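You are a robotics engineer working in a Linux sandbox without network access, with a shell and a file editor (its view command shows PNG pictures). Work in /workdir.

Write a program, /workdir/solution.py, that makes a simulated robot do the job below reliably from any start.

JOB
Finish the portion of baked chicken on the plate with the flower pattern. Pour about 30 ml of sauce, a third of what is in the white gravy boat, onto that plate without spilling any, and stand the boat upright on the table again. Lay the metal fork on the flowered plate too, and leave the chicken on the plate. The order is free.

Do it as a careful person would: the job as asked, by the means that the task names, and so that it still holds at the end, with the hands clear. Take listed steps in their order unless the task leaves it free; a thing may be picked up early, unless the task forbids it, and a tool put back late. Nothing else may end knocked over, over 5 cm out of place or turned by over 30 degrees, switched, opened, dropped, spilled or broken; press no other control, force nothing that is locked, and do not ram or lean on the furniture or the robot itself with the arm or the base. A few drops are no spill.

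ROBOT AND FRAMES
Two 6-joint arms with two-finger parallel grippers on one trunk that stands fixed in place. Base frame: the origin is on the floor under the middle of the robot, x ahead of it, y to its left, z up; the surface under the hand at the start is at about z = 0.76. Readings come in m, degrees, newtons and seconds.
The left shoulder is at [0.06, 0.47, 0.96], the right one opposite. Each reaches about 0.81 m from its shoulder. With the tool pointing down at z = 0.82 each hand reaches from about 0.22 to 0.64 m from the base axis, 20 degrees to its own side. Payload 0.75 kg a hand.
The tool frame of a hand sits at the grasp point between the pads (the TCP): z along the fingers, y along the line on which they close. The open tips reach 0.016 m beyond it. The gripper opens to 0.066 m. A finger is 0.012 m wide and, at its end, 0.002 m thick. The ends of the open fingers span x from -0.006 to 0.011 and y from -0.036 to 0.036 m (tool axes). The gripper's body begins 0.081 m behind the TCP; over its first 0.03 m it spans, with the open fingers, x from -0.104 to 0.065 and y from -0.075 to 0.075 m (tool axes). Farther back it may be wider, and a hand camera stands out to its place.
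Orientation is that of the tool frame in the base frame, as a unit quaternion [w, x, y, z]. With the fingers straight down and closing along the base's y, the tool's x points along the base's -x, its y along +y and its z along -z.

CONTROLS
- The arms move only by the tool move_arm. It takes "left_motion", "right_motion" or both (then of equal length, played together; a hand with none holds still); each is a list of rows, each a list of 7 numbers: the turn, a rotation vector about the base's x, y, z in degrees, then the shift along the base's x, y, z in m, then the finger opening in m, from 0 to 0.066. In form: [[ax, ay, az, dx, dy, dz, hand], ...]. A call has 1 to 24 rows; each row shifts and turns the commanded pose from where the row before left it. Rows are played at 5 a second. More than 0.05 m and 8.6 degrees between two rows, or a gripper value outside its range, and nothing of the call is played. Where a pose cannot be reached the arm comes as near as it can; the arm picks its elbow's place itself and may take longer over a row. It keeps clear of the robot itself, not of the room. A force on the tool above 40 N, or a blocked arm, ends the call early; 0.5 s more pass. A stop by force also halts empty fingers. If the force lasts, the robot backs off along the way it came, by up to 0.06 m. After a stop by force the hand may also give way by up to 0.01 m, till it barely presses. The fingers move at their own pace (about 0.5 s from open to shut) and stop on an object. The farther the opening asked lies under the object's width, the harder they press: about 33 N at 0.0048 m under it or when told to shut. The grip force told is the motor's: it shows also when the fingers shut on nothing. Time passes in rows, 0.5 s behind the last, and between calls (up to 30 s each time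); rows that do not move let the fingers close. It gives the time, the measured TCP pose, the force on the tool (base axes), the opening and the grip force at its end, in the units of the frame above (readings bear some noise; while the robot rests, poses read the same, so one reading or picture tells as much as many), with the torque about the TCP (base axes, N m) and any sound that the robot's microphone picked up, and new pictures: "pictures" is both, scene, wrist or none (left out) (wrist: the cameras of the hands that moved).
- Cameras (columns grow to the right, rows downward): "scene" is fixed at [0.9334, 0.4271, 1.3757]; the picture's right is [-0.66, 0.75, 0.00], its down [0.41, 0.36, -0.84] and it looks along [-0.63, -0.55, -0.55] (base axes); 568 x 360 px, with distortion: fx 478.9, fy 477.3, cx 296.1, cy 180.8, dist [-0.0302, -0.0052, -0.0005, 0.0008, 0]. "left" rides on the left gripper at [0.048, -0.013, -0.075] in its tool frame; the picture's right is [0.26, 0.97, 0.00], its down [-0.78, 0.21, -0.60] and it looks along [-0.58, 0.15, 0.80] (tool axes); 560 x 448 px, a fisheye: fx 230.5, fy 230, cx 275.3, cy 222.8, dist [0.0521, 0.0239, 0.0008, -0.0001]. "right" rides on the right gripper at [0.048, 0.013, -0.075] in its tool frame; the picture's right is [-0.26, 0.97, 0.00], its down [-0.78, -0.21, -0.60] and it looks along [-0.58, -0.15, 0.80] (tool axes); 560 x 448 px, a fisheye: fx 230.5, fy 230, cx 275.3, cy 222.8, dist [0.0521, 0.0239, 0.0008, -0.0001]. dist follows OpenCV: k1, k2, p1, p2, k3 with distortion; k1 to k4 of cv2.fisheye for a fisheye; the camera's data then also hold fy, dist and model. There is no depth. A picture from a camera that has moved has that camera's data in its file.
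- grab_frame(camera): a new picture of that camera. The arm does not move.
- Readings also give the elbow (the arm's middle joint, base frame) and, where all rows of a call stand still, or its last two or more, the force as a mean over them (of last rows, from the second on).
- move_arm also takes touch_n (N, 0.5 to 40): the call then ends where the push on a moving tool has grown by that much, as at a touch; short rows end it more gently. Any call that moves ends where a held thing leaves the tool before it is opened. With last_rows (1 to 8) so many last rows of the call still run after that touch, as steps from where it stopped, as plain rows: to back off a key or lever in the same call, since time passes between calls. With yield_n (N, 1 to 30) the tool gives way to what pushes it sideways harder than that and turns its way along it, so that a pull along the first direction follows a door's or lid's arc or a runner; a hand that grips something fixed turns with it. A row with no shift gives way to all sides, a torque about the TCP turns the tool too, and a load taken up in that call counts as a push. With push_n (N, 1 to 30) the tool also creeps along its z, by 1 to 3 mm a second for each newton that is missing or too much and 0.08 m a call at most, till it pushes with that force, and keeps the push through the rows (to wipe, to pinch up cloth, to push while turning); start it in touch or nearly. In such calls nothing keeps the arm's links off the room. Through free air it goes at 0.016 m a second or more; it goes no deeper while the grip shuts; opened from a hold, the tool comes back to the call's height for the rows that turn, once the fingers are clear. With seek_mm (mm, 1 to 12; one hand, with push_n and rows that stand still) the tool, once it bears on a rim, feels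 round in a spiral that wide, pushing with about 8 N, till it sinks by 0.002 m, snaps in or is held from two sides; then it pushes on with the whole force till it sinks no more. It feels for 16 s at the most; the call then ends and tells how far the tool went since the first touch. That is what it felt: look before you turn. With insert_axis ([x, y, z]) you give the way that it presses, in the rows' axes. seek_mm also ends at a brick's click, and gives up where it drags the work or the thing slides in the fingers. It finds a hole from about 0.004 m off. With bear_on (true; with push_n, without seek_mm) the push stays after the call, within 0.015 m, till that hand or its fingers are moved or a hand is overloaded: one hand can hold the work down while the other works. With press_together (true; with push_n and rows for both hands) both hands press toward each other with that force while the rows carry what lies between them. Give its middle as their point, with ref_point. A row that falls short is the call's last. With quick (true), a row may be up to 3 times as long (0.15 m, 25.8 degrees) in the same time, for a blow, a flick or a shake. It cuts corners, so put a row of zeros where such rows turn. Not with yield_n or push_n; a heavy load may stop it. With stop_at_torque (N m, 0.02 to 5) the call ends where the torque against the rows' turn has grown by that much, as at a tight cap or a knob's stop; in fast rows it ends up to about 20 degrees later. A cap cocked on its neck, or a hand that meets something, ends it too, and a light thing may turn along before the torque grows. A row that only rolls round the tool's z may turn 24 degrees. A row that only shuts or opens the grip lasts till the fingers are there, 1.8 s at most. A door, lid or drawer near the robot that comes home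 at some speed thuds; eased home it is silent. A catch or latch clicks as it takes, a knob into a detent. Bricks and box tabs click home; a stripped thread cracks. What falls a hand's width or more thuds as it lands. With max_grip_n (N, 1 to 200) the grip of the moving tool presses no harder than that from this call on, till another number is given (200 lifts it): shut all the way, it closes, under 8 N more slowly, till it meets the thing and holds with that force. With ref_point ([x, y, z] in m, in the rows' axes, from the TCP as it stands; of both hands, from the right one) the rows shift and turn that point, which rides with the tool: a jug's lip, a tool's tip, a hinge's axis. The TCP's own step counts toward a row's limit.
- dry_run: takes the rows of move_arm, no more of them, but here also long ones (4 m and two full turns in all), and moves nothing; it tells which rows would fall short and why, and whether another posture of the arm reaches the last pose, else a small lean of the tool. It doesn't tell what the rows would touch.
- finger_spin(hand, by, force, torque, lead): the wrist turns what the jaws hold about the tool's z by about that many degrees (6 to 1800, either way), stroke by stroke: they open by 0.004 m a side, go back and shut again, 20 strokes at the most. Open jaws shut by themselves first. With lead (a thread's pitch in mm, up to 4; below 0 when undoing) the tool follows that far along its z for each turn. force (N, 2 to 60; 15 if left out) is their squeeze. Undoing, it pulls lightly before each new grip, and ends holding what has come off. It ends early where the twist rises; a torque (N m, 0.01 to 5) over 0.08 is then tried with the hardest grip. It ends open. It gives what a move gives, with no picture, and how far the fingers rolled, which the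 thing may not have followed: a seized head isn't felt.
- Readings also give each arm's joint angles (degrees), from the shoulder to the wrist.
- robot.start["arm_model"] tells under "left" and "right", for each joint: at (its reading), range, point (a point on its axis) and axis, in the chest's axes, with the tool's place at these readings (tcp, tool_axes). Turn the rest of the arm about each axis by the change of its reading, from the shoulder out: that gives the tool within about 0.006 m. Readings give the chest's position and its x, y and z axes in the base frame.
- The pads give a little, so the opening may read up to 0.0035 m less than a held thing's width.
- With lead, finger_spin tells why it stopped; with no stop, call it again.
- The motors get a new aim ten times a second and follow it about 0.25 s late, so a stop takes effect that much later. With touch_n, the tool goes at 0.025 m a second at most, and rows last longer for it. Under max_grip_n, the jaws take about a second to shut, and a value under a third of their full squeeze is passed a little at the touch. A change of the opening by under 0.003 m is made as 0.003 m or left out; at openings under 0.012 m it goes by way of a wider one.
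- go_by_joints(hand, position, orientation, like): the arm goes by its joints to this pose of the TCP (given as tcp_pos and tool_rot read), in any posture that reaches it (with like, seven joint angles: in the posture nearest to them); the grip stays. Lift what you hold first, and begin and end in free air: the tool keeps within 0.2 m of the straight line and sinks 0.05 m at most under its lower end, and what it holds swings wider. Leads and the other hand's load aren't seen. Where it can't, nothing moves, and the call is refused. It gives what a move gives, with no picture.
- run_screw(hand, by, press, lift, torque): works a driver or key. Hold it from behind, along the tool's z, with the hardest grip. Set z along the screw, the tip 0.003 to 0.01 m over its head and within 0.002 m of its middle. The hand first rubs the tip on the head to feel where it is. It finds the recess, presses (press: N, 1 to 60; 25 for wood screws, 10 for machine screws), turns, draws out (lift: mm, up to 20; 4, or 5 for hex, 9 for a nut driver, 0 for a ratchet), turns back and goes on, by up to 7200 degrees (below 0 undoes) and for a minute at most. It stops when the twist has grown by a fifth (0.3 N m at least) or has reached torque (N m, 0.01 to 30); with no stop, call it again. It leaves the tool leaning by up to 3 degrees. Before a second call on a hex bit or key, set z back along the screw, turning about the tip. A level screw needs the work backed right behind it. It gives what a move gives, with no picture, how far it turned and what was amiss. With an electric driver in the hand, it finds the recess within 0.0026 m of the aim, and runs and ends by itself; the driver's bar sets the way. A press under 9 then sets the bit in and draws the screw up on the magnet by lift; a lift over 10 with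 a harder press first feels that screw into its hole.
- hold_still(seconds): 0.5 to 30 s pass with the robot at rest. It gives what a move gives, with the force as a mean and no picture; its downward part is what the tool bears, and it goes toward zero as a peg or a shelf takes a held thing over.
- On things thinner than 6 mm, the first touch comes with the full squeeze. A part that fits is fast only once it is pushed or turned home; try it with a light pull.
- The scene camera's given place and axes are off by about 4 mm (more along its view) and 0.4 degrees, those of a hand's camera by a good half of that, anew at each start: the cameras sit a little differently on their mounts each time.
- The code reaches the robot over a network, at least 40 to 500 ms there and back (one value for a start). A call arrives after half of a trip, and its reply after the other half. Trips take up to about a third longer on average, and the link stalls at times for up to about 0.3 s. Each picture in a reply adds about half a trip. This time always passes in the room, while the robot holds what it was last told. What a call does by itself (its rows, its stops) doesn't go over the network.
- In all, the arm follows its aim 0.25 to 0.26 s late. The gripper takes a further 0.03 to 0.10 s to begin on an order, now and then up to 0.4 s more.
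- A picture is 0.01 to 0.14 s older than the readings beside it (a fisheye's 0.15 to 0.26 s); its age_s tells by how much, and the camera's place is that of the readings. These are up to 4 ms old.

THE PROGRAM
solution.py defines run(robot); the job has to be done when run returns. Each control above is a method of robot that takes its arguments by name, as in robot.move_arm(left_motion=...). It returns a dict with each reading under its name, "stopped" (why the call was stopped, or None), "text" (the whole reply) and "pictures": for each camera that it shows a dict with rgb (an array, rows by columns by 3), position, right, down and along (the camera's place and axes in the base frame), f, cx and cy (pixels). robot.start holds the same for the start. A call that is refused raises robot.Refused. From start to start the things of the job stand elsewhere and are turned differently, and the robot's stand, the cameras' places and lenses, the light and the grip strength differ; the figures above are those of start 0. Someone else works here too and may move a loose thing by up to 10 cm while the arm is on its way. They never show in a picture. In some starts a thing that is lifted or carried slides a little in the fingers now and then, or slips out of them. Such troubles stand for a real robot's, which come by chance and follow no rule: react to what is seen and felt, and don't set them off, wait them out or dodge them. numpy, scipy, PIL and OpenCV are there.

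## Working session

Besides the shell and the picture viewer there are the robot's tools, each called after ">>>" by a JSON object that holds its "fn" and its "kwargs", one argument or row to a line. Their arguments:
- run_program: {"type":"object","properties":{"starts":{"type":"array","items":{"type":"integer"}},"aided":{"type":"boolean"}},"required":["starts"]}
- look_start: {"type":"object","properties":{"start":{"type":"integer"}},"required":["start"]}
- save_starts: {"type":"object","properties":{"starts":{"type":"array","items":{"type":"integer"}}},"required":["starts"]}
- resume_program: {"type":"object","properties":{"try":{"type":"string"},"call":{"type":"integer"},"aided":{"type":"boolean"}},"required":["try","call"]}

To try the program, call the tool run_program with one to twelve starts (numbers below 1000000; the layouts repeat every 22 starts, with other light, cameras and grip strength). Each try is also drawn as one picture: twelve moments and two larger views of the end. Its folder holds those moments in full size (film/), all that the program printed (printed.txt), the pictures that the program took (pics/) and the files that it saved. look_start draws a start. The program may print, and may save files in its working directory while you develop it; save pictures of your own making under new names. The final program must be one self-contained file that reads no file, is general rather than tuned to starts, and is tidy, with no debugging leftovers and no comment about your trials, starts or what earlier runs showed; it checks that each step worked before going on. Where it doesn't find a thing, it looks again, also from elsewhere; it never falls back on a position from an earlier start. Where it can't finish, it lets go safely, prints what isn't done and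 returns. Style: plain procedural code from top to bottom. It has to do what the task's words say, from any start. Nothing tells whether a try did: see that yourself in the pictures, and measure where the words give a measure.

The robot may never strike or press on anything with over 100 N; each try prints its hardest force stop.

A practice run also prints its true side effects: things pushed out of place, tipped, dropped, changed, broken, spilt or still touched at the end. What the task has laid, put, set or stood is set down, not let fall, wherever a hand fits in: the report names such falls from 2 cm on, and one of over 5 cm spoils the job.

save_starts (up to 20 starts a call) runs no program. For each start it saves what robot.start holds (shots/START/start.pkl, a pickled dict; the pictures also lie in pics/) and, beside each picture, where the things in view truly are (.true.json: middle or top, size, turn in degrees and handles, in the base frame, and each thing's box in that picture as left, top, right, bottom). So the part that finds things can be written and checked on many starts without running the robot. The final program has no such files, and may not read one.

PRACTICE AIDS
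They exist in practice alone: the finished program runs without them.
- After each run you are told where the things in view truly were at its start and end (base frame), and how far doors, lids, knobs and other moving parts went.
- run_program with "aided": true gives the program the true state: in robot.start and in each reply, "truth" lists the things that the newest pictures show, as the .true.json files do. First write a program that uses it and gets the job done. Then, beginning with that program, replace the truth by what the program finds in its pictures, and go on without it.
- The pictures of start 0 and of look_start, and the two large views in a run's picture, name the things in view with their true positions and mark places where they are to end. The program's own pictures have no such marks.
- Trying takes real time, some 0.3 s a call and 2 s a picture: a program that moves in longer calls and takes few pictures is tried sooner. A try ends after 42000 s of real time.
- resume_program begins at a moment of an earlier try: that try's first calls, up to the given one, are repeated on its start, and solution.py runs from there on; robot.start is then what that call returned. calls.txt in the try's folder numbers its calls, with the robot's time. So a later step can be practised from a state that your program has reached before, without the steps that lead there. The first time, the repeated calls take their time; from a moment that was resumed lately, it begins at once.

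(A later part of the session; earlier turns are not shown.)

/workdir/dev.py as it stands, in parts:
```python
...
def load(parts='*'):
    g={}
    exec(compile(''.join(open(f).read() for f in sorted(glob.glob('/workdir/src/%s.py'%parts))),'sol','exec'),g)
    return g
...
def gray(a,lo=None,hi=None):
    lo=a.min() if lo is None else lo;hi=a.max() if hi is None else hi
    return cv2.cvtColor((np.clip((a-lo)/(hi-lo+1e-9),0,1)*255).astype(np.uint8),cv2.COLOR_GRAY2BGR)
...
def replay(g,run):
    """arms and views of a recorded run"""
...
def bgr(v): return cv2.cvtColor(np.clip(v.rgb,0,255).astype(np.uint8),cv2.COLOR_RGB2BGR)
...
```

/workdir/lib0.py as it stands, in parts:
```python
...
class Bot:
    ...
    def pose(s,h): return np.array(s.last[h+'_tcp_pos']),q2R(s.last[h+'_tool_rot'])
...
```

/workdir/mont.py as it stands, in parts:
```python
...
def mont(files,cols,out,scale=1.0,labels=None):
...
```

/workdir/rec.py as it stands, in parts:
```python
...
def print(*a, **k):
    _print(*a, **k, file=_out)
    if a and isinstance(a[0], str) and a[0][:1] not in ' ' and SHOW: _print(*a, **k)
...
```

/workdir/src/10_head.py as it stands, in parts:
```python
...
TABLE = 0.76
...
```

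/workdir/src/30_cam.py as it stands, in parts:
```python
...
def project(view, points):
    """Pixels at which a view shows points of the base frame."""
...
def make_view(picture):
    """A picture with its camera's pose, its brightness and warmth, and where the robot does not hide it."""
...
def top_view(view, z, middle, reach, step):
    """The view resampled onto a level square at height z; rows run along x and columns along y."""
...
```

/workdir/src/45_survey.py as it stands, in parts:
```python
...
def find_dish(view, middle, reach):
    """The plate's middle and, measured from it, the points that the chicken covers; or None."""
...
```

```bash
cd /workdir; cat src/10_head.py src/20_arm.py src/30_cam.py src/32_fit.py; cat dev.py rec.py
```

```text
"""Pour a third of the gravy boat's sauce onto the flowered plate and lay the fork on it.

Lengths are in metres and angles in radians unless a name says otherwise. A pose is a 4 x 4 matrix.
"""
from itertools import combinations, product
from types import SimpleNamespace

import cv2
import numpy as np
from scipy.interpolate import CubicSpline
from scipy.ndimage import gaussian_filter1d, map_coordinates, maximum_filter1d
from scipy.optimize import brentq, least_squares
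from scipy.signal import fftconvolve
from scipy.spatial import KDTree
from scipy.spatial.transform import Rotation

DEG = np.pi / 180
UP = np.array([0.0, 0.0, 1.0])
TABLE = 0.76
WORK_MIDDLE = np.array([0.5, 0.0])


class Trouble(Exception):
    """A step could not be done."""


# ---------------------------------------------------------------- geometry

def unit(v):
    return v / np.linalg.norm(v, axis=-1, keepdims=True)


def ramp(value, start, end):
    """Runs from 0 to 1 as the value runs from start to end."""
    return np.clip((value - start) / (end - start), 0, 1)


def turn(rotation_vector):
    return Rotation.from_rotvec(rotation_vector).as_matrix()


def turn_between(start, end):
    """Rotation vector that takes one pose's axes to the other's."""
    return Rotation.from_matrix(end[:3, :3] @ start[:3, :3].T).as_rotvec()


def make_pose(position=(0, 0, 0), axes=np.eye(3)):
    pose = np.eye(4)
    pose[:3, :3], pose[:3, 3] = axes, position
    return pose


def level_pose(xy, z, heading):
    return make_pose([xy[0], xy[1], z], turn(UP * heading))


def nudge(change):
    """Pose of a small turn (first three numbers) and shift (last three)."""
    return make_pose(change[3:], turn(change[:3]))


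def shifted(pose, shift):
    return make_pose(shift) @ pose


def place(pose, points):
    return np.asarray(points) @ pose[:3, :3].T + pose[:3, 3]


def bearing(v):
    return np.arctan2(v[1], v[0])


def toward(angle):
    return np.stack([np.cos(angle), np.sin(angle), np.zeros_like(angle)], -1)


def wrap(angle):
    return (angle + np.pi) % (2 * np.pi) - np.pi


# ---------------------------------------------------------------- the arms

CLEAR_HEIGHT = TABLE + 0.23
OPEN = 0.066
BEAM_FRONT, BEAM_TOP = 0.18, 0.86  # of the beam that carries the arms


def make_arm(robot, hand):
    """An arm's model and state. Its joints truly stand at their readings plus `offsets`."""
    model = robot.start["arm_model"][hand]
    used = [j for j, (low, high) in enumerate(model["range"]) if high > low]
    chest = make_pose(robot.start["chest position"], np.transpose(robot.start["chest axes"]))
    arm = SimpleNamespace(
        robot=robot, hand=hand, used=used, reply=robot.start, gap=OPEN,
        axes=unit(np.array(model["axis"])[used]) @ chest[:3, :3].T, pivots=place(chest, model["point"])[used],
        home=np.radians(model["at"])[used], limits=np.radians(model["range"])[used],
        home_pose=chest @ make_pose(model["tcp"], turn(Rotation.from_matrix(model["tool_axes"]).inv().as_rotvec())),
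        offsets=np.zeros(6), mount=np.zeros(6), calibrated=False, load=None, load_seen=False)
    arm.shoulder = arm.pivots[1]
    arm.camera = np.linalg.inv(read_pose(arm)) @ picture_pose(robot.start["pictures"][hand])
    restart(arm)
    return arm


def make_arms(robot):
    left, right = (make_arm(robot, hand) for hand in ("left", "right"))
    left.other, right.other = right, left
    return [left, right]


def chain(arm, joints):
    """Tool pose, joint axes and joint pivots at these joint angles."""
    axes, pivots, total = [], [], np.eye(4)
    for rotation, axis, pivot in zip(turn(arm.axes * (joints - arm.home)[:, None]), arm.axes, arm.pivots):
        axes.append(total[:3, :3] @ axis)
        pivots.append(place(total, pivot))
        total = total @ make_pose(pivot - rotation @ pivot, rotation)
    return total @ arm.home_pose, np.array(axes), np.array(pivots)


def solve_joints(arm, pose, joints):
    """Joint angles near the given ones that reach a pose, or None."""
    for _ in range(40):
        now, axes, pivots = chain(arm, joints)
        error = np.r_[0.3 * turn_between(now, pose), pose[:3, 3] - now[:3, 3]]
        if np.linalg.norm(error) < 1e-4:
            return wrap(joints)
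        slopes = np.hstack([0.3 * axes, np.cross(axes, now[:3, 3] - pivots)])
        step = np.linalg.solve(slopes @ slopes.T + 1e-5 * np.eye(6), slopes @ error)
        joints = joints + step * min(1, 0.5 / np.abs(step).max())
    return None


def joint_room(arm, joints):
    """How far a posture is from the joints' ends and from a straight elbow or wrist; negative if there is none."""
    if joints is None:
        return -1.0
    read = joints - arm.offsets
    return min(np.min(read - arm.limits[:, 0]), np.min(arm.limits[:, 1] - read), read[2] - 30 * DEG, read[4] - 10 * DEG)


def read_joints(arm, reply):
    return np.radians(reply[arm.hand + "_joint angles"])[arm.used]


def read_pose(arm):
    w, x, y, z = arm.reply[arm.hand + "_tool_rot"]
    return make_pose(arm.reply[arm.hand + "_tcp_pos"], Rotation.from_quat([x, y, z, w]).as_matrix())


def correction(arm, joints, offsets):
    """The motion that takes what is read at these joint readings to where it truly is."""
    return chain(arm, joints + offsets)[0] @ np.linalg.inv(chain(arm, joints)[0])


def hand_pose(arm):
    return correction(arm, read_joints(arm, arm.reply), arm.offsets) @ read_pose(arm)


def restart(arm):
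    """Let the next motion begin from where the hand has got to."""
    arm.aim, arm.goal, arm.lead = read_pose(arm), hand_pose(arm), np.zeros(6)
    arm.joints = read_joints(arm, arm.reply) + arm.offsets


def restart_goal(arm):
    """Express the pose that was last commanded anew, after the offsets have changed."""
    arm.joints = solve_joints(arm, arm.aim, read_joints(arm, arm.reply)) + arm.offsets
    arm.goal = chain(arm, arm.joints)[0]


def play(arm, postures, gap=None, rest=1, **options):
    """Play one row for each posture, then `rest` still rows. Tells why the robot stopped early, if it did.

    The soft joints trail their command, so each commanded pose is put ahead by `arm.lead`.
    """
    arm.gap = arm.gap if gap is None else gap
    rows = []
    for joints in postures:
        aim = chain(arm, joints - arm.offsets)[0]
        aim = make_pose(aim[:3, 3] + arm.lead[3:], turn(arm.lead[:3]) @ aim[:3, :3])
        step = np.r_[turn_between(arm.aim, aim) / DEG, aim[:3, 3] - arm.aim[:3, 3]]
        parts = int(max(np.linalg.norm(step[:3]) / 8, np.linalg.norm(step[3:]) / 0.045)) + 1
        rows += [[*(step / parts).tolist(), arm.gap]] * parts
        arm.aim, arm.joints, arm.goal = aim, joints, chain(arm, joints)[0]
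    rows += [[0.0] * 6 + [arm.gap]] * rest
    for first in range(0, len(rows), 24):
        arm.reply = arm.robot.move_arm(**{arm.hand + "_motion": rows[first:first + 24]}, pictures="none", **options)
        if arm.reply["stopped"]:
            restart(arm)
            return arm.reply["stopped"]
    return None


def follow(arm, postures, gap=None):
    stopped = play(arm, postures, gap)
    if stopped:
        raise Trouble(f"the {arm.hand} arm was stopped: {stopped}")


def finger_gap(arm):
    return arm.reply[arm.hand + "_finger_gap"]


def squeeze(arm):
    play(arm, [], gap=0.0, rest=3)


def ease_grip(arm):
    """Slacken a full squeeze to about a quarter, so that what is held can turn between the fingers."""
    if arm.gap == 0:
        play(arm, [], gap=finger_gap(arm) - 0.0012, rest=3)


def eased(count):
    """Shares of a way that start and end gently."""
    share = np.arange(1, count + 1) / count
    return share if count < 4 else (share + 3 * share ** 2 - 2 * share ** 3) / 2


def line_postures(arm, start, end, joints, speed=0.12, spin=30 * DEG, about=(0, 0, 0)):
    """Postures, five a second, that take the tool point `about` straight from one pose to another, or None."""
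    rotation, first, last = turn_between(start, end), place(start, about), place(end, about)
    count = int(5 * max(np.linalg.norm(last - first) / speed, np.linalg.norm(rotation) / spin)) + 1
    postures = [joints]
    for share in eased(count):
        axes = turn(share * rotation) @ start[:3, :3]
        joints = solve_joints(arm, make_pose(first + share * (last - first) - axes @ about, axes), postures[-1])
        if joint_room(arm, joints) < 0 or np.abs(joints - postures[-1]).max() > 2:
            return None
        postures.append(joints)
    return postures[1:]


def move_through(arm, poses, gap=None, **pace):
    """Take the hand straight from pose to pose."""
    postures = [arm.joints]
    for start, end in zip([arm.goal] + poses, poses):
        leg = line_postures(arm, start, end, postures[-1], **pace)
        if leg is None:
            raise Trouble(f"the {arm.hand} arm cannot reach where it has to go")
        postures += leg
    follow(arm, postures[1:], gap)


def move(arm, pose, gap=None, **pace):
    move_through(arm, [pose], gap, **pace)


def settle(arm, within=0.002, tries=3):
    """Work off what the hand trails its goal by."""
    for _ in range(tries):
        now = hand_pose(arm)
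        error = np.r_[turn_between(now, arm.goal), arm.goal[:3, 3] - now[:3, 3]]
        if max(0.12 * np.linalg.norm(error[:3]), np.linalg.norm(error[3:])) < within:
            return
        arm.lead = np.clip(arm.lead + error, -np.repeat([0.15, 0.035], 3), np.repeat([0.15, 0.035], 3))
        follow(arm, [arm.joints])


def hand_balls(gap):
    """Balls that cover the hand, but for its finger ends: middles in the tool frame, and radii."""
    balls = [[x, y, -0.092, 0.017] for x in (-0.016, 0.016) for y in np.linspace(-0.062, 0.062, 5)]
    for side in (-1, 1):
        balls += [[0, side * (gap / 2 + 0.004), -0.015, 0.013], [0.003, side * (gap / 2 + 0.008), -0.05, 0.026]]
    balls += [[-0.08, 0, -0.108, 0.033], [-0.04, 0, -0.11, 0.025], [0.05, 0, -0.08, 0.02],
              [0, 0, -0.14, 0.04], [0, 0, -0.2, 0.045]]
    return np.array(balls)[:, :3], np.array(balls)[:, 3]


def hand_clearance(pose, gap, posts):
    """The least distance of the hand from the beam and from upright posts, each given by x, y, radius and height."""
    middles, radii = hand_balls(gap)
    middles, posts = place(pose, middles)[:, None], np.reshape(posts, (-1, 4))
    beside = np.c_[np.linalg.norm(middles[..., :2] - posts[:, :2], axis=2) - posts[:, 2], middles[..., 0] - BEAM_FRONT]
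    above = middles[..., 2] - np.r_[TABLE + posts[:, 3], BEAM_TOP]
    return np.min(np.hypot(np.maximum(beside, 0), np.maximum(above, 0)) - radii[:, None])


def lowest_point(pose):
    middles, radii = hand_balls(OPEN)
    return min(np.min(place(pose, middles)[:, 2] - radii), pose[2, 3] - 0.03)


def raised(pose):
    """The pose lifted, if need be, till the hand is above everything on the table."""
    return shifted(pose, UP * max(0, CLEAR_HEIGHT - lowest_point(pose)))


def rise(arm):
    """Take the hand up till it is above everything on the table; at the end inward too, if the elbow would straighten."""
    way, inward = (raised(arm.goal) - arm.goal)[:3, 3], toward(bearing(arm.shoulder - arm.goal[:3, 3]))
    for share, back in product((1, 0.8, 0.6), (0, 0.03, 0.06, 0.1)) if way[2] > 0.01 else ():
        bend, top = shifted(arm.goal, 0.65 * share * way), shifted(arm.goal, share * way + back * inward)
        ends = [solve_joints(arm, pose, arm.joints) for pose in (bend, top)]
        if all(joint_room(arm, joints) > 0 for joints in ends) and ends[1][2] > 46 * DEG:
            return move_through(arm, [bend, top] if back else [top])


def travel(arm, pose, gap=OPEN):
    """Take the empty hand to a pose above the things on the table, turning each joint evenly."""
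    rise(arm)
    end = solve_joints(arm, pose, arm.joints)
    if joint_room(arm, end) < 0:
        end = solve_joints(arm, pose, arm.home)
    if joint_room(arm, end) < 0:
        raise Trouble(f"the {arm.hand} arm cannot reach where it has to go")
    start, floor = arm.joints, min(lowest_point(arm.goal), lowest_point(pose), CLEAR_HEIGHT)
    count = int(max(np.max(np.abs(end - start) / np.radians([3, 3, 4, 6, 5, 6])),
                    np.linalg.norm(pose[:3, 3] - arm.goal[:3, 3]) / 0.03)) + 1
    postures = []
    for share in eased(count):
        joints = start + share * (end - start)
        between = chain(arm, joints)[0]
        lifted = solve_joints(arm, shifted(between, UP * max(0, floor - lowest_point(between))), joints)
        postures.append(joints if lifted is None else lifted)
    arm.lead = np.zeros(6)
    follow(arm, postures, gap)


def aimed_pose(target, azimuth, elevation, distance, roll=0.0):
    """A pose that points at a target from a direction; at no roll the hand's camera is on its upper side."""
    z = -(toward(azimuth) * np.cos(elevation) + UP * np.sin(elevation))
    y = toward(azimuth + np.pi / 2)
    return make_pose(target - distance * z, np.column_stack([np.cross(y, z), y, z]) @ turn(UP * roll))


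def park(arm):
    """Take the empty hand up and out of the way to its own side, from where its camera watches the table."""
    spot = np.array([arm.shoulder[0] + 0.31, arm.shoulder[1] * 0.8, CLEAR_HEIGHT + 0.08])
    pose = aimed_pose(spot, bearing(spot[:2] - WORK_MIDDLE), 55 * DEG, 0, np.pi)
    if not np.allclose(arm.goal, pose, atol=0.01):
        travel(arm, pose)


def strain(arm, poses, gap, posts):
    """A cost for taking the hand through poses that grows near the arm's limits and near posts."""
    joints, room = None, np.inf
    for pose in poses:
        before, joints = joints, solve_joints(arm, pose, arm.home if joints is None else joints)
        room = min(room, joint_room(arm, joints))
        if room < 3 * DEG or (before is not None and np.abs(joints - before).max() > 2):
            return np.inf
    clearance = min(hand_clearance(pose, gap, posts) for pose in poses)
    if clearance < 0.004:
        return np.inf
    return (max(0, 20 * DEG - room) / (8 * DEG)) ** 2 + (max(0, 0.03 - clearance) / 0.01) ** 2


def cheapest(options, extra_cost):
    """Of options given with a first cost, the one whose sum with an extra cost is least; and that sum."""
    best, least = None, np.inf
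    for cost, option in sorted(options, key=lambda entry: entry[0]):
        if cost < least:
            cost += extra_cost(option)
            if cost < least:
                best, least = option, cost
    return best, least


# ---------------------------------------------------------------- pictures

FAINT_EDGE = 0.008


def project(view, points):
    """Pixels at which a view shows points of the base frame."""
    x, y, z = np.moveaxis((np.asarray(points) - view.pose[:3, 3]) @ view.pose[:3, :3], -1, 0)
    k = view.lens["dist"]
    if view.lens["model"] == "fisheye":
        radius = np.hypot(x, y) + 1e-12
        angle = np.minimum(np.arctan2(radius, z), 1.6)
        scale = angle * np.polyval([k[3], k[2], k[1], k[0], 1], angle ** 2) / radius
        u, v = x * scale, y * scale
    else:
        x, y = x / np.maximum(z, 1e-3), y / np.maximum(z, 1e-3)
        r2 = np.minimum(x * x + y * y, 1.5)
        scale = np.polyval([k[4], k[1], k[0], 1], r2)
        u = x * scale + 2 * k[2] * x * y + k[3] * (r2 + 2 * x * x)
        v = y * scale + 2 * k[3] * x * y + k[2] * (r2 + 2 * y * y)
    return np.stack([view.lens["f"] * u + view.lens["cx"], view.lens["fy"] * v + view.lens["cy"]], -1)


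def sample(image, pixels):
    return map_coordinates(image, [pixels[..., 1], pixels[..., 0]], order=1)


def picture_pose(picture):
    axes = Rotation.from_matrix(np.column_stack([picture[k] for k in ("right", "down", "along")]))
    return make_pose(picture["position"], axes.as_matrix())


def make_view(picture):
    """A picture with its camera's pose, its brightness and warmth, and where the robot does not hide it."""
    rgb = np.asarray(picture["rgb"], np.float32)
    logs = np.log(rgb + 12)
    dark = (cv2.GaussianBlur(rgb.max(2), (0, 0), 1) < 45).astype(np.uint8)
    dark = cv2.morphologyEx(dark, cv2.MORPH_OPEN, np.ones((9, 9), np.uint8))
    hidden = cv2.dilate(dark, np.ones((7, 7), np.uint8), borderValue=1)
    light, warmth = logs.mean(2), logs[..., 0] - logs[..., 2]
    return SimpleNamespace(lens=picture, pose=picture_pose(picture), rgb=rgb, light=light,
                           warmth=warmth, white=light - 1.5 * warmth, sauce=(rgb[..., 0] - rgb[..., 2]) / (rgb[..., 0] + 3),
                           clear=1 - hidden.astype(np.float32))


def top_view(view, z, middle, reach, step):
    """The view resampled onto a level square at height z; rows run along x and columns along y."""
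    ticks = np.arange(-reach, reach + step / 2, step)
    points = np.stack(np.meshgrid(middle[0] + ticks, middle[1] + ticks, [z], indexing="ij"), -1)[:, :, 0]
    pixels = project(view, points).astype(np.float32)
    light, warmth, clear = (cv2.remap(image, pixels, None, cv2.INTER_LINEAR)
                            for image in (view.light, view.warmth, view.clear))
    return SimpleNamespace(points=points, pixels=pixels, step=step, light=light, warmth=warmth, clear=clear > 0.9)


def edge_field(top, faint=0.02):
    """Edges of a top view as complex numbers: twice the normal's angle, and a strength up to 1."""
    slopes = []
    for image in (top.light, 1.5 * top.warmth):
        image = cv2.GaussianBlur(image, (0, 0), 0.7)
        slopes.append(np.gradient(image, axis=0) + 1j * np.gradient(image, axis=1))
    return sum(s * s for s in slopes) / (sum(np.abs(s) ** 2 for s in slopes) + faint ** 2) * top.clear


def spread(top, image, points, weights):
    """For each cell of a top view, the weighted sum of an image over points laid out around that cell."""
    cells = np.rint(points[:, :2] / top.step).astype(int)
    half = np.abs(cells).max()
    kernel = np.zeros((2 * half + 1, 2 * half + 1), np.result_type(weights, np.float32))
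    np.add.at(kernel, (half - cells[:, 0], half - cells[:, 1]), weights)
    return fftconvolve(image, kernel, "same").real


def match_outline(top, edges, points, normals):
    """For each cell, the share of an outline that lies on edges of the right direction."""
    return spread(top, edges, points, (normals[:, 0] - 1j * normals[:, 1]) ** 2 / len(points))


def best_cell(score):
    return np.unravel_index(np.argmax(score), score.shape)


def take_view(robot, arm=None):
    """A new view from the scene camera or, set right by its calibration, from an arm's camera."""
    name = arm.hand if arm else "scene"
    view = make_view(robot.grab_frame(camera=name)["pictures"][name])
    if arm:
        view.joints, view.tool = read_joints(arm, arm.reply), read_pose(arm)
        view.pose = camera_pose(arm, view, arm.offsets, arm.mount)
    return view


def camera_pose(arm, view, offsets, mount):
    return correction(arm, view.joints, offsets) @ view.tool @ nudge(mount) @ arm.camera


def edge_profiles(view, image, pixels, normals, steps):
    """How steeply an image falls along the normal at each pixel, at each step from it."""
    sideways = np.linspace(-2, 2, 5)[:, None] * normals[:, None, None, ::-1] * [-1, 1]
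    spots = pixels[:, None, None] + steps[:, None, None] * normals[:, None, None] + sideways
    fall = -np.gradient(gaussian_filter1d(sample(image, spots).mean(2), 1, axis=1, mode="nearest"), axis=1)
    return np.maximum(fall, 0) * (sample(view.clear, spots).min(2) > 0.99)


def nearest_edges(profiles, steps, expected, reach):
    """Where on each profile the best edge near the expected place lies, and whether there is one."""
    before, here, after = profiles[:, :-2], profiles[:, 1:-1], profiles[:, 2:]
    off = (steps[1:-1] - expected[:, None]) / reach
    merit = np.sqrt(here) * (here >= np.maximum(before, after)) * np.exp(-off ** 2) * (np.abs(off) < 1)
    best = np.arange(len(profiles)), merit.argmax(1)
    shift = steps[1:-1][best[1]] + ((after - before) / (4 * (2 * here - before - after) + 1e-9))[best]
    return shift, (merit[best] > 0) & (here[best] > FAINT_EDGE)


def agreed_step(profiles, steps, slopes, prior):
    """Of many model changes that each fit a few edges, the one that lays most of the outline on edges."""
    merit = profiles / (profiles + 3 * FAINT_EDGE)
    peaks = np.pad(merit[:, 1:-1] * (merit[:, 1:-1] > np.maximum(merit[:, :-2], merit[:, 2:])), ((0, 0), (1, 1)))
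    odds = peaks ** 3 / (np.sum(peaks ** 2, 1, keepdims=True) + 0.01) + 1e-12
    drawn = np.random.default_rng(0).choice(odds.size, (3000, len(prior) + 1), p=odds.ravel() / odds.sum())
    points, places = np.unravel_index(drawn, odds.shape)
    across = slopes[points].transpose(0, 2, 1)
    trials = np.linalg.solve(across @ slopes[points] + np.diag(prior), across @ steps[places][..., None])[..., 0]
    cells = np.broadcast_arrays(np.arange(len(slopes)), (trials @ slopes.T - steps[0]) * 2)
    return trials[np.argmax(map_coordinates(merit, cells, order=1).sum(1) - 0.3 * trials ** 2 @ prior)]


def fit_outline(view, image, outline, spread_of, reach):
    """Find the change of a model, each number within about `spread_of`, that lays its outline on edges.

    outline(change) gives a function from changes to points in the base frame, and directions there in which
    the image falls. Edges are sought within `reach` pixels. Returns the change, the points that found an edge,
    and their share of those in sight.
    """
    change, prior = np.zeros(len(spread_of)), 1 / np.square(spread_of)
    for attempt, near in enumerate((2.5, 2.5, 2, 1.5)):
        points_at, tangents = outline(change)
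        points = points_at(change)
        pixels = project(view, points)
        normals = unit(project(view, points + 1e-4 * tangents) - pixels + 1e-12)[:, ::-1] * [-1, 1]
        slopes = np.transpose([np.sum((project(view, points_at(change + step)) - pixels) * normals, 1) / 1e-5
                               for step in 1e-5 * np.eye(len(change))])
        steps = np.arange(-reach, reach + 0.1, 0.5) if attempt == 0 else np.arange(-4, 4.1, 0.5)
        profiles = edge_profiles(view, image, pixels, normals, steps)
        step = agreed_step(profiles, steps, slopes, prior) if attempt == 0 else np.zeros(len(change))
        shift, found = nearest_edges(profiles, steps, slopes @ step, near)
        for _ in range(4):
            weights = found / (1 + (2 * (shift - slopes @ step) / near) ** 2) ** 2
            step = np.linalg.solve(slopes.T @ (slopes * weights[:, None]) + np.diag(prior),
                                   slopes.T @ (weights * shift) - prior * change)
        change = change + step
    matched = found & (np.abs(shift - slopes @ step) < 1.2)
    in_sight = np.sum(sample(view.clear, pixels) > 0.99)
    return change, points_at(change)[matched], matched.sum() / max(in_sight, 0.3 * len(points))


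import pickle,json,glob,numpy as np,cv2,time
from mont import mont
def load(parts='*'):
    g={}
    exec(compile(''.join(open(f).read() for f in sorted(glob.glob('/workdir/src/%s.py'%parts))),'sol','exec'),g)
    return g
def shot(s):
    st=pickle.load(open(f'/workdir/shots/{s}/start.pkl','rb'));T={}
    for c in ['scene','left','right']:
        for t in json.load(open(f'/workdir/shots/{s}/pics/000_{c}.true.json'))['things']: T.setdefault(t['name'],t)
    return st,T
def gray(a,lo=None,hi=None):
    lo=a.min() if lo is None else lo;hi=a.max() if hi is None else hi
    return cv2.cvtColor((np.clip((a-lo)/(hi-lo+1e-9),0,1)*255).astype(np.uint8),cv2.COLOR_GRAY2BGR)
from types import SimpleNamespace
np.set_printoptions(precision=4, suppress=True, linewidth=170)
def replay(g,run):
    """arms and views of a recorded run"""
    log,ex=pickle.load(open(glob.glob(f'/workdir/runs/{run}/log.pkl')[0],'rb'))
    robot=SimpleNamespace(start=log[0][2]);arms={h:g['make_arm'](robot,h) for h in('left','right')};V=[]
    for n,e in ex.items():
        h=e['hand'];v=g['make_view'](log[n][2]['pictures'][h]);v.n=n;v.hand=h;v.tag=e['tag'];v.truth=e['truth'];v.e=e
        if h!='scene':
            a=arms[h];k=n
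            while h+'_tcp_pos' not in log[k][2]:k-=1
            a.reply=log[k][2];v.reply=a.reply
            v.joints,v.tool=g['read_joints'](a,a.reply),g['read_pose'](a);v.on_tool=np.linalg.inv(v.tool)@v.pose
            v.raw=v.pose;v.pose=e['pose']
        V.append(v)
    return log,arms,V
def bgr(v): return cv2.cvtColor(np.clip(v.rgb,0,255).astype(np.uint8),cv2.COLOR_RGB2BGR)
def dots(g,im,v,P,c=(0,0,255),k=1,r=1):
    if len(P):
        for u in g['project'](v,P): cv2.circle(im,tuple(int(round(((x+.5)*k-.5)*8)) for x in u),int(r*8),c,-1,cv2.LINE_AA,3)
    return im
def big(v,k): return cv2.resize(bgr(v),None,fx=k,fy=k,interpolation=cv2.INTER_CUBIC)

import pickle, builtins
_print = builtins.print
class _Out:
    t = ''
    def write(s, x): s.t += x
    def close(s): open('out.txt', 'w').write(s.t)
_out = _Out()
def print(*a, **k):
    _print(*a, **k, file=_out)
    if a and isinstance(a[0], str) and a[0][:1] not in ' ' and SHOW: _print(*a, **k)
SHOW = True
np.set_printoptions(precision=4, suppress=True, linewidth=170)
class Rec:
    """records every call"""
    def __init__(s, robot):
        s.r = robot; s.start = robot.start; s.Refused = robot.Refused; s.log = [("start", {}, robot.start)]; s.truth = {}; s.extra = {}; s.note(robot.start)
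    def note(s, r):
        for t in r.get("truth") or []:
            if t["name"] != "baked chicken thigh": s.truth[t["name"]] = t
    def __getattr__(s, name):
        def call(**kw):
            r = getattr(s.r, name)(**kw); s.log.append((name, kw, r)); s.note(r); return r
        return call
    def save(s): pickle.dump((s.log, s.extra), open("log.pkl", "wb"))
_take_view = take_view
def take_view(robot, arm=None):
    v = _take_view(robot, arm); v.n = len(robot.log) - 1
    robot.extra[v.n] = dict(pose=v.pose, hand=arm.hand if arm else "scene", tool=hand_pose(arm) if arm else None, tag=getattr(robot, "tag", None) if "tag" in robot.__dict__ else None,
                            offsets=arm.offsets if arm else None, mount=arm.mount if arm else None, truth=dict(robot.truth))
    return v
_run = run
def run(robot):
    robot = Rec(robot)
    try: _run(robot)
    except Exception:
        import traceback; print(traceback.format_exc()); _print('CRASH', traceback.format_exc()[-300:])
    finally: robot.save(); _out.close()
```

```bash
cd /workdir; ls runs | tail -14; cat t52.py; grep -h "on plate" runs/021*/out.txt | head -60
```

```text
020_start3
020_start4
021_start22
021_start25
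021_start26
021_start27
021_start29
021_start30
021_start31
021_start34
021_start35
021_start37
021_start38
021_start42
from dev import *
g=load();globals().update(g)
D=pickle.load(open('over.pkl','rb'));I=[]
for run,n in (('018_start0',88),('018_start0',79),('019_start10',202),('018_start2',52)):
    d=[d for d in D if d.run==run and d.n==n][0]
    v=make_view(d.lens);v.pose=d.pose;dish=SimpleNamespace(middle=d.plate)
    top=metal_view(v,dish,np.r_[v.pose[:2,3],TABLE+.012],.25)
    I+=[cv2.remap(bgr(v),top.pixels,None,cv2.INTER_LINEAR),gray(top.metal,0,1)]
mont(I,4,'v/a.png',1.5)
   on plate 0.25 [0.005 0.019] [-0.063 -0.021] -66
   on plate 0.42 [-0.005  0.006] [-0.058 -0.019] -64
   on plate 0.46 [ 0.005 -0.006] [-0.059 -0.06 ] -49
   on plate 0.3 [0. 0.] [-0.059 -0.06 ] -50
   on plate 0.24 [-0.021  0.009] [-0.085 -0.039] -51
   on plate 0.32 [ 0.014 -0.021] [-0.069 -0.064] -55
   on plate 0.44 [ 0.009 -0.013] [-0.045 -0.078] 136
   on plate 0.44 [ 0.002 -0.002] [-0.043 -0.079] 135
   on plate 0.57 [-0.007 -0.001] [-0.064 -0.069] 146
   on plate 0.47 [ 0.018 -0.013] [-0.045 -0.082] 147
   on plate 0.59 [-0.001 -0.006] [-0.07  -0.046] -62
   on plate 0.43 [ 0.004 -0.004] [-0.066 -0.05 ] -63
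   on plate 0.5 [-0.013 -0.003] [-0.078 -0.056] -44
   on plate 0.21 [ 0.01  -0.008] [-0.044 -0.071] -42
   on plate 0.21 [-0.009  0.005] [-0.052 -0.07 ] -46
   on plate 0.55 [ 0.002 -0.002] [-0.052 -0.066] 138
   on plate 0.41 [-0.001 -0.001] [-0.053 -0.067] 137
   on plate 0.4 [0.002 0.002] [-0.052 -0.062] 143
   on plate 0.39 [-0.003  0.001] [-0.054 -0.062] 142
   on plate 0.38 [ 0.005 -0.002] [-0.049 -0.066] 145
   on plate 0.29 [ 0.02  -0.011] [-0.03  -0.077] 145
   on plate 0.24 [-0.023  0.002] [-0.078 -0.065] -37
   on plate 0.12 [ 0.005 -0.025] [-0.061 -0.075] -51
   on plate 0.55 [-0.011  0.011] [-0.081 -0.03 ] -57
   on plate 0.46 [ 0.003 -0.007] [-0.079 -0.038] -55
```

```bash
cd /workdir; cat runs/021_start25/out.txt | cut -c1-200 | head -70; nproc; cat mont.py
```

```text
   == calibrate_arms 0.0 0.0
   plate 0.36 0.61 73 [0.5363 0.087  0.788 ]
   mill 0.72 [ 0.408 -0.152  0.76 ]
   plate 0.66 0.92 110 [0.5351 0.0948 0.7806]
   plate 0.65 0.86 103 [0.5315 0.1    0.7733]
   plate 0.43 0.92 111 [0.534  0.0948 0.786 ]
   plate 0.52 0.89 97 [0.5351 0.1033 0.7772]
   cal left 4 cost 8.9 [ 1.4 -0.  -0.1 -1.7 -0.4  1.7] [-1.   3.2  1.2] [0.5358 0.0935 0.7877]
   plate 0.53 0.86 103 [0.5318 0.1082 0.784 ]
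   plate 0.29 0.83 91 [0.5425 0.1111 0.804 ]
   plate 0.58 0.87 104 [0.5295 0.1007 0.7664]
   plate 0.52 0.8 86 [0.5378 0.1046 0.785 ]
   cal right 4 cost 48.5 [ 0.6 -0.2  0.7 -3.4  0.6  0.3] [ 0.8 -1.2 -0.3] [0.5405 0.0895 0.7861]
   == lay_fork 35.4 61.5
   plate 0.51 0.82 99 [0.5363 0.0933 0.7805]
   mill 0.94 [ 0.402 -0.152  0.76 ]
   boat 0.77 0.58 [np.float64(0.94), np.float64(0.72)] [0.3389 0.2066 0.7593] -90.9
   pourer left 7.1 52
   fork 0.31 [0.564 0.099] 20
   fork 0.31 [ 0.668 -0.095] -132
   fork 0.18 [ 0.524 -0.065] -156
   plate 0.12 0.76 63 [0.5411 0.0896 0.7789]
   fork 0.33 [ 0.628 -0.015] -152
   plate 0.47 0.98 102 [0.5349 0.0927 0.7812]
   fork 0.13 [0.674 0.125] -136
   plate 0.68 0.82 98 [0.5416 0.0894 0.7776]
   fork 0.63 [ 0.388 -0.097] 180
   plate 0.5 0.74 80 [0.5428 0.0887 0.7801]
   plate 0.66 0.83 100 [0.5411 0.0893 0.7765]
   fork 0.6 [ 0.388 -0.098] 180
   mill 0.8 [ 0.411 -0.155  0.76 ]
   fork plan right 13.0 (array([0.005, 0.004, 0.006]), array([-24.,  22.]), array([-0.064, -0.054]), np.float64(0.038))
   near fork 0.42 -3 -1
   near fork 0.34 1 4
   at [-0.2  0.1  1.3] [-0.2 -0.4  0.2]
   gap 0.0059
   laid [ 0.5 -0.9 -2.6] 0.0059 [0.4784 0.0347 0.7839]
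   plate 0.43 0.74 79 [0.5426 0.0893 0.7798]
   on plate 0.46 [ 0.005 -0.006] [-0.059 -0.06 ] -49
   == pour_sauce 116.3 183.2
   plate 0.51 0.83 100 [0.5349 0.0935 0.7765]
   mill 0.94 [ 0.402 -0.149  0.76 ]
   boat 0.8 0.55 [np.float64(0.93), np.float64(0.71)] [0.3377 0.2077 0.7577] -90.8
   pourer left 8.8 52
   plate 0.36 0.96 96 [0.5354 0.0929 0.7815]
   boat 0.85 0.62 [np.float64(0.93), np.float64(0.61)] [0.338  0.2079 0.761 ] -90.9
   plan [-21.  28. -59.  21.] 7.6
   near 0.95 [0.5 0.4 0.8] [-0.4 -0.2  0.1]
   plate 0.12 0.75 62 [0.5358 0.0846 0.7789]
   plate 0.68 0.95 114 [0.5345 0.098  0.777 ]
   near 0.87 [0.4 0.8 0.7] [-0.3 -0.2 -0.3]
   near 0.95 [-0.6  0.3 -0.2] [-0.3 -0.1  0.5]
   at [-0.3 -1.2 -2.1] [0.2 0.7 0.4]
   held t 228.0 0.92 slip [ 1.6 -0.6 -0.9] [-2.8 -1.9 -2.3] stance [  0.335   0.112 -91.416  -0.316] low 0.0025 gap 0.0078 32.8 true 0
   held t 232.2 0.87 slip [ 0.9 11.4 -0.9] [-3.2 -1.3 -2.6] stance [  0.333   0.102 -92.004   6.431] low 0.004 gap 0.0083 8.3 true 7
   held t 234.1 0.88 slip [ 0.1 23.  -1.1] [-3.  -0.9 -1.5] stance [  0.334   0.093 -92.199  12.881] low 0.0044 gap 0.0084 8.8 true 14
   held t 238.2 0.9 slip [-0.  35.9 -1.2] [-1.8 -0.9 -0.5] stance [  0.333   0.088 -92.682  20.21 ] low 0.0052 gap 0.0083 7.7 true 21
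   held t 242.4 0.81 slip [ 0.2 35.8 -0.3] [-2.2 -0.2 -0.4] stance [  0.332   0.088 -91.955  20.363] low 0.0165 gap 0.008 32.7 true 21
   held t 245.1 0.96 slip [ 0.3 35.9  0.1] [-1.9  0.2 -0.5] stance [  0.331   0.088 -91.691  20.758] low 0.0367 gap 0.008 33.5 true 21
   held t 247.2 0.7 slip [ 0.1 35.7  0.1] [-2.9  0.3 -0.1] stance [  0.374   0.094 -84.322  21.34 ] low 0.0343 gap 0.008 33.7 true 22
   held t 249.7 0.81 slip [ 0.3 35.9  0.1] [-2.5  0.2 -0.2] stance [  0.423   0.104 -75.553  21.066] low 0.0348 gap 0.008 33.3 true 22
   held t 251.9 0.8 slip [ 0.4 35.9  0.1] [-2.5  0.2 -0.2] stance [  0.467   0.112 -67.416  21.149] low 0.035 gap 0.008 33.5 true 22
   held t 254.0 0.76 slip [ 0.4 35.9  0.1] [-2.6  0.1 -0.2] stance [  0.511   0.121 -59.17   21.565] low 0.0342 gap 0.008 33.1 true 22
   plate 0.06 0.53 57 [0.5342 0.0807 0.7785]
   plate 0.41 0.88 106 [0.5345 0.098  0.777 ]
   plate shifts [0.]
   held t 257.9 0.74 slip [ 0.6 35.8  0.2] [-3.1  0.2  0.1] stance [  0.514   0.121 -58.77   30.435] low 0.0309 gap 0.008 32.9 true 31
   held t 266.3 0.68 slip [ 0.2 35.9 -0. ] [-2.5  0.2 -0.2] stance [  0.516   0.12  -58.738  20.815] low 0.0391 gap 0.008 33.1 true 22
   held t 268.7 0.83 slip [ 0.4 36.   0. ] [-2.4  0.1 -0.2] stance [  0.472   0.114 -66.531  21.163] low 0.0352 gap 0.008 32.7 true 22
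   held t 270.8 0.8 slip [ 0.4 36.   0.1] [-2.4  0.2 -0.2] stance [  0.426   0.105 -74.589  21.029] low 0.0347 gap 0.008 33.1 true 22
2
import sys,cv2,numpy as np
def mont(files,cols,out,scale=1.0,labels=None):
    ims=[]
    for i,f in enumerate(files):
        im=cv2.imread(f) if isinstance(f,str) else f.copy()
        if scale!=1: im=cv2.resize(im,None,fx=scale,fy=scale,interpolation=cv2.INTER_AREA if scale<1 else cv2.INTER_CUBIC)
        lab=labels[i] if labels else (f if isinstance(f,str) else str(i))
        cv2.putText(im,str(lab)[-40:],(3,14),0,0.45,(0,255,255),1)
        ims.append(im)
    h=max(i.shape[0] for i in ims);w=max(i.shape[1] for i in ims)
    rows=(len(ims)+cols-1)//cols
    M=np.zeros((rows*h,cols*w,3),np.uint8)
    for k,im in enumerate(ims):
        r,c=divmod(k,cols);M[r*h:r*h+im.shape[0],c*w:c*w+im.shape[1]]=im
    cv2.imwrite(out,M)
if __name__=='__main__':
    mont(sys.argv[4:],int(sys.argv[2]),sys.argv[1],float(sys.argv[3]))
```

```bash
cd /workdir; cat > t62.py <<'E'
from dev import *
import os,io,contextlib
g=load();globals().update(g)
out=[]
for d in sorted(glob.glob('runs/021_*')):
    run=os.path.basename(d)
    log,arms,V=replay(g,run)
    L=[]
    for v in V:
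        if v.hand=='scene' or v.tag=='calibrate_arms' or 'plate with the flower pattern' not in str(v.truth.keys()) and False: continue
        pk=[k for k in v.truth if 'plate' in k]
        if not out and not L: print(v.truth.keys())
        P=v.truth[pk[0]];pm=np.array(P.get('middle',P.get('top')))
        eye=v.pose[:3,3]
        if abs(eye[2]-TABLE-.33)<.02 and np.linalg.norm((eye-pm)[:2])<.16 and np.linalg.norm(project(v,pm)-[275,170])<110:
            fk=[k for k in v.truth if 'fork' in k];F=v.truth[fk[0]]
            L.append(SimpleNamespace(run=run,n=v.n,hand=v.hand,tag=v.tag,lens=v.lens,pose=v.pose,plate=pm,fork=F,t=v.reply['t']))
    print(run,[(l.n,l.hand[0],l.tag[:3],round(float(np.linalg.norm((np.array(l.fork['middle'])-l.plate)[:2])),2)) for l in L[:14]])
    out+=L[:14]
pickle.dump(out,open('onplate.pkl','wb'))
print(out[0].fork,out[0].plate)
E
python3 t62.py
```

```text
dict_keys(['gravy boat', 'flowered plate', 'table', 'dinner fork', 'pepper mill', 'salt shaker', 'lump of baked cheese with spinach', 'baked cheese curd', 'spinach clump', 'tumbler', 'foil-lined baking pan', 'lid', 'dinner plate'])Traceback (most recent call last):
  File "/workdir/t62.py", line 15, in <module>
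    if abs(eye[2]-TABLE-.33)<.02 and np.linalg.norm((eye-pm)[:2])<.16 and np.linalg.norm(project(v,pm)-[275,170])<110:
                                                     ~~~^~~
TypeError: unsupported operand type(s) for -: 'float' and 'NoneType'
```

```bash
cd /workdir; sed -i "s/pm=np.array(P.get('middle',P.get('top')))/pm=np.array([v_ for k_,v_ in P.items() if k_ in('middle','top','position','pos') and v_ is not None][0])/; s/print(v.truth.keys())/print(v.truth['flowered plate'],v.truth['dinner fork'])/; s/if 'plate' in k\]/if 'flowered' in k]/" t62.py; python3 t62.py
```

```text
{'name': 'flowered plate', 'centre': [0.54, 0.0, 0.771], 'size': [0.268, 0.268, 0.023], 'yaw': 90.0, 'tilt': 0, 'foot_top_z': [0.76, 0.783]} {'name': 'dinner fork', 'centre': [0.328, -0.112, 0.768], 'size': [0.198, 0.028, 0.015], 'yaw': -123.0, 'tilt': 3, 'foot_top_z': [0.759, 0.776]}Traceback (most recent call last):
  File "/workdir/t62.py", line 13, in <module>
    P=v.truth[pk[0]];pm=np.array([v_ for k_,v_ in P.items() if k_ in('middle','top','position','pos') and v_ is not None][0])
                                 ~~~~~~~~~~~~~~~~~~~~~~~~~~~~~~~~~~~~~~~~~~~~~~~~~~~~~~~~~~~~~~~~~~~~~~~~~~~~~~~~~~~~~~~~^^^
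IndexError: list index out of range
```

```bash
cd /workdir; sed -i "s/k_ in('middle','top','position','pos')/k_ in('centre',)/; s/l.fork\['middle'\]/l.fork['centre']/" t62.py; python3 t62.py
```

```text
bash: 10148 Killed                     python3 t62.py
```

```bash
cd /workdir; ls -la runs/021_*/log.pkl | awk '{print $5/1e6,$9}'; free -g; cat > t62.py <<'E'
from dev import *
import os,sys
g=load();globals().update(g)
out=[]
for d in sorted(glob.glob('runs/021_*')):
    run=os.path.basename(d)
    log,ex=pickle.load(open(d+'/log.pkl','rb'))
    L=[]
    for n,e in ex.items():
        if e['hand']=='scene' or e['tag']=='calibrate_arms': continue
        pm=np.array(e['truth']['flowered plate']['centre'])
        v=SimpleNamespace(lens=log[n][2]['pictures'][e['hand']],pose=e['pose'])
        eye=v.pose[:3,3]
        if abs(eye[2]-TABLE-.33)<.02 and np.linalg.norm((eye-pm)[:2])<.16 and np.linalg.norm(project(v,pm)-[275,170])<110:
            L.append(SimpleNamespace(run=run,n=n,hand=e['hand'],tag=e['tag'],lens=v.lens,pose=v.pose,plate=pm,fork=e['truth']['dinner fork']))
    print(run,[(l.n,l.hand[0],l.tag[:3],round(float(np.linalg.norm((np.array(l.fork['centre'])-l.plate)[:2])),2)) for l in L[:12]],flush=True)
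    out+=L[:12]
    del log,ex
pickle.dump(out,open('onplate.pkl','wb'))
E
python3 t62.py
```

```text
54.7928 runs/021_start22/log.pkl
48.8178 runs/021_start25/log.pkl
125.24 runs/021_start26/log.pkl
204.772 runs/021_start27/log.pkl
41.3311 runs/021_start29/log.pkl
42.0605 runs/021_start30/log.pkl
41.3331 runs/021_start31/log.pkl
116.833 runs/021_start34/log.pkl
51.8914 runs/021_start35/log.pkl
42.8434 runs/021_start37/log.pkl
48.8161 runs/021_start38/log.pkl
76.64 runs/021_start42/log.pkl
               total        used        free      shared  buff/cache   available
Mem:               3           0           3           0           0           3
Swap:              0           0           0
021_start22 [(36, 'r', 'lay', 0.24), (63, 'r', 'lay', 0.24), (103, 'r', 'lay', 0.06), (107, 'r', 'lay', 0.06), (115, 'l', 'pou', 0.06), (195, 'l', 'pou', 0.06)]
021_start25 [(37, 'l', 'lay', 0.24), (44, 'r', 'lay', 0.24), (76, 'r', 'lay', 0.08), (84, 'l', 'pou', 0.08), (163, 'l', 'pou', 0.08), (171, 'l', 'lay', 0.08), (173, 'l', 'lay', 0.08), (175, 'l', 'lay', 0.08)]
021_start26 [(38, 'l', 'lay', 0.22), (110, 'r', 'lay', 0.22), (145, 'r', 'lay', 0.22), (178, 'r', 'lay', 0.09), (191, 'l', 'lay', 0.09), (211, 'l', 'lay', 0.09), (245, 'l', 'lay', 0.09), (247, 'l', 'lay', 0.09), (255, 'l', 'pou', 0.09), (342, 'l', 'pou', 0.09), (355, 'l', 'lay', 0.09), (375, 'l', 'lay', 0.09)]
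021_start27 [(35, 'r', 'lay', 0.25), (86, 'l', 'lay', 0.1), (117, 'r', 'lay', 0.1), (122, 'l', 'lay', 0.1), (151, 'l', 'lay', 0.1), (178, 'r', 'lay', 0.1), (180, 'r', 'lay', 0.1), (185, 'l', 'lay', 0.1), (202, 'l', 'lay', 0.1), (222, 'l', 'lay', 0.1), (249, 'r', 'lay', 0.1), (251, 'r', 'lay', 0.1)]
021_start29 [(35, 'r', 'lay', 0.25), (65, 'r', 'lay', 0.09), (73, 'l', 'pou', 0.09), (155, 'l', 'pou', 0.09)]
021_start30 [(33, 'r', 'lay', 0.18), (64, 'r', 'lay', 0.09), (72, 'l', 'pou', 0.09), (152, 'l', 'pou', 0.09)]
021_start31 [(35, 'r', 'lay', 0.24), (68, 'r', 'lay', 0.08), (76, 'l', 'pou', 0.08), (156, 'l', 'pou', 0.08)]
021_start34 [(36, 'l', 'lay', 0.22), (108, 'r', 'lay', 0.22), (139, 'r', 'lay', 0.09), (152, 'l', 'lay', 0.09), (172, 'l', 'lay', 0.09), (198, 'r', 'lay', 0.09), (212, 'l', 'lay', 0.09), (232, 'l', 'lay', 0.09), (257, 'l', 'lay', 0.09), (261, 'l', 'lay', 0.09), (266, 'r', 'lay', 0.09), (268, 'r', 'lay', 0.09)]
021_start35 [(36, 'r', 'lay', 0.24), (56, 'r', 'lay', 0.18), (63, 'l', 'lay', 0.18), (99, 'l', 'lay', 0.08), (107, 'l', 'pou', 0.08), (190, 'l', 'pou', 0.08)]
021_start37 [(75, 'l', 'lay', 0.08), (83, 'l', 'pou', 0.08), (160, 'l', 'pou', 0.08)]
021_start38 [(35, 'r', 'lay', 0.19), (42, 'l', 'lay', 0.19), (75, 'l', 'lay', 0.08), (83, 'l', 'pou', 0.08), (165, 'l', 'pou', 0.08), (173, 'l', 'lay', 0.08), (175, 'l', 'lay', 0.08), (177, 'l', 'lay', 0.08)]
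021_start42 [(37, 'r', 'lay', 0.21), (69, 'r', 'lay', 0.1), (131, 'r', 'lay', 0.1), (133, 'r', 'lay', 0.1), (192, 'l', 'lay', 0.11), (219, 'r', 'lay', 0.11), (251, 'r', 'lay', 0.08), (259, 'l', 'pou', 0.08)]
```

```bash
cd /workdir; cat > t63.py <<'E'
from dev import *
import io,contextlib
g=load();globals().update(g)
D=pickle.load(open('onplate.pkl','rb'));I=[];Lb=[]
def get(run,n):
    d=[d for d in D if d.run=='021_start%d'%run and d.n==n][0]
    v=make_view(d.lens);v.pose=d.pose
    with contextlib.redirect_stdout(io.StringIO()): dish=find_dish(v,d.plate,.03)
    return v,dish,d
if __name__=='__main__':
  for run,a,b in ((22,63,103),(26,145,178),(34,108,139),(42,37,69),(38,42,75),(25,44,76)):
    T=[]
    for n in (a,b):
        v,dish,d=get(run,n)
        top=top_view(v,TABLE+.02,dish.middle,.15,.001)
        I.append(cv2.remap(bgr(v),top.pixels,None,cv2.INTER_CUBIC));Lb.append('%d %d'%(run,n));T.append(top)
    I.append(gray(T[1].light-T[0].light,-.5,.5));Lb.append('diff')
  mont(I,6,'v/a.png',1,Lb)
E
python3 t63.py
```

```text
Traceback (most recent call last):
  File "/workdir/t63.py", line 15, in <module>
    top=top_view(v,TABLE+.02,dish.middle,.15,.001)
                             ^^^^^^^^^^^
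AttributeError: 'NoneType' object has no attribute 'middle'
```

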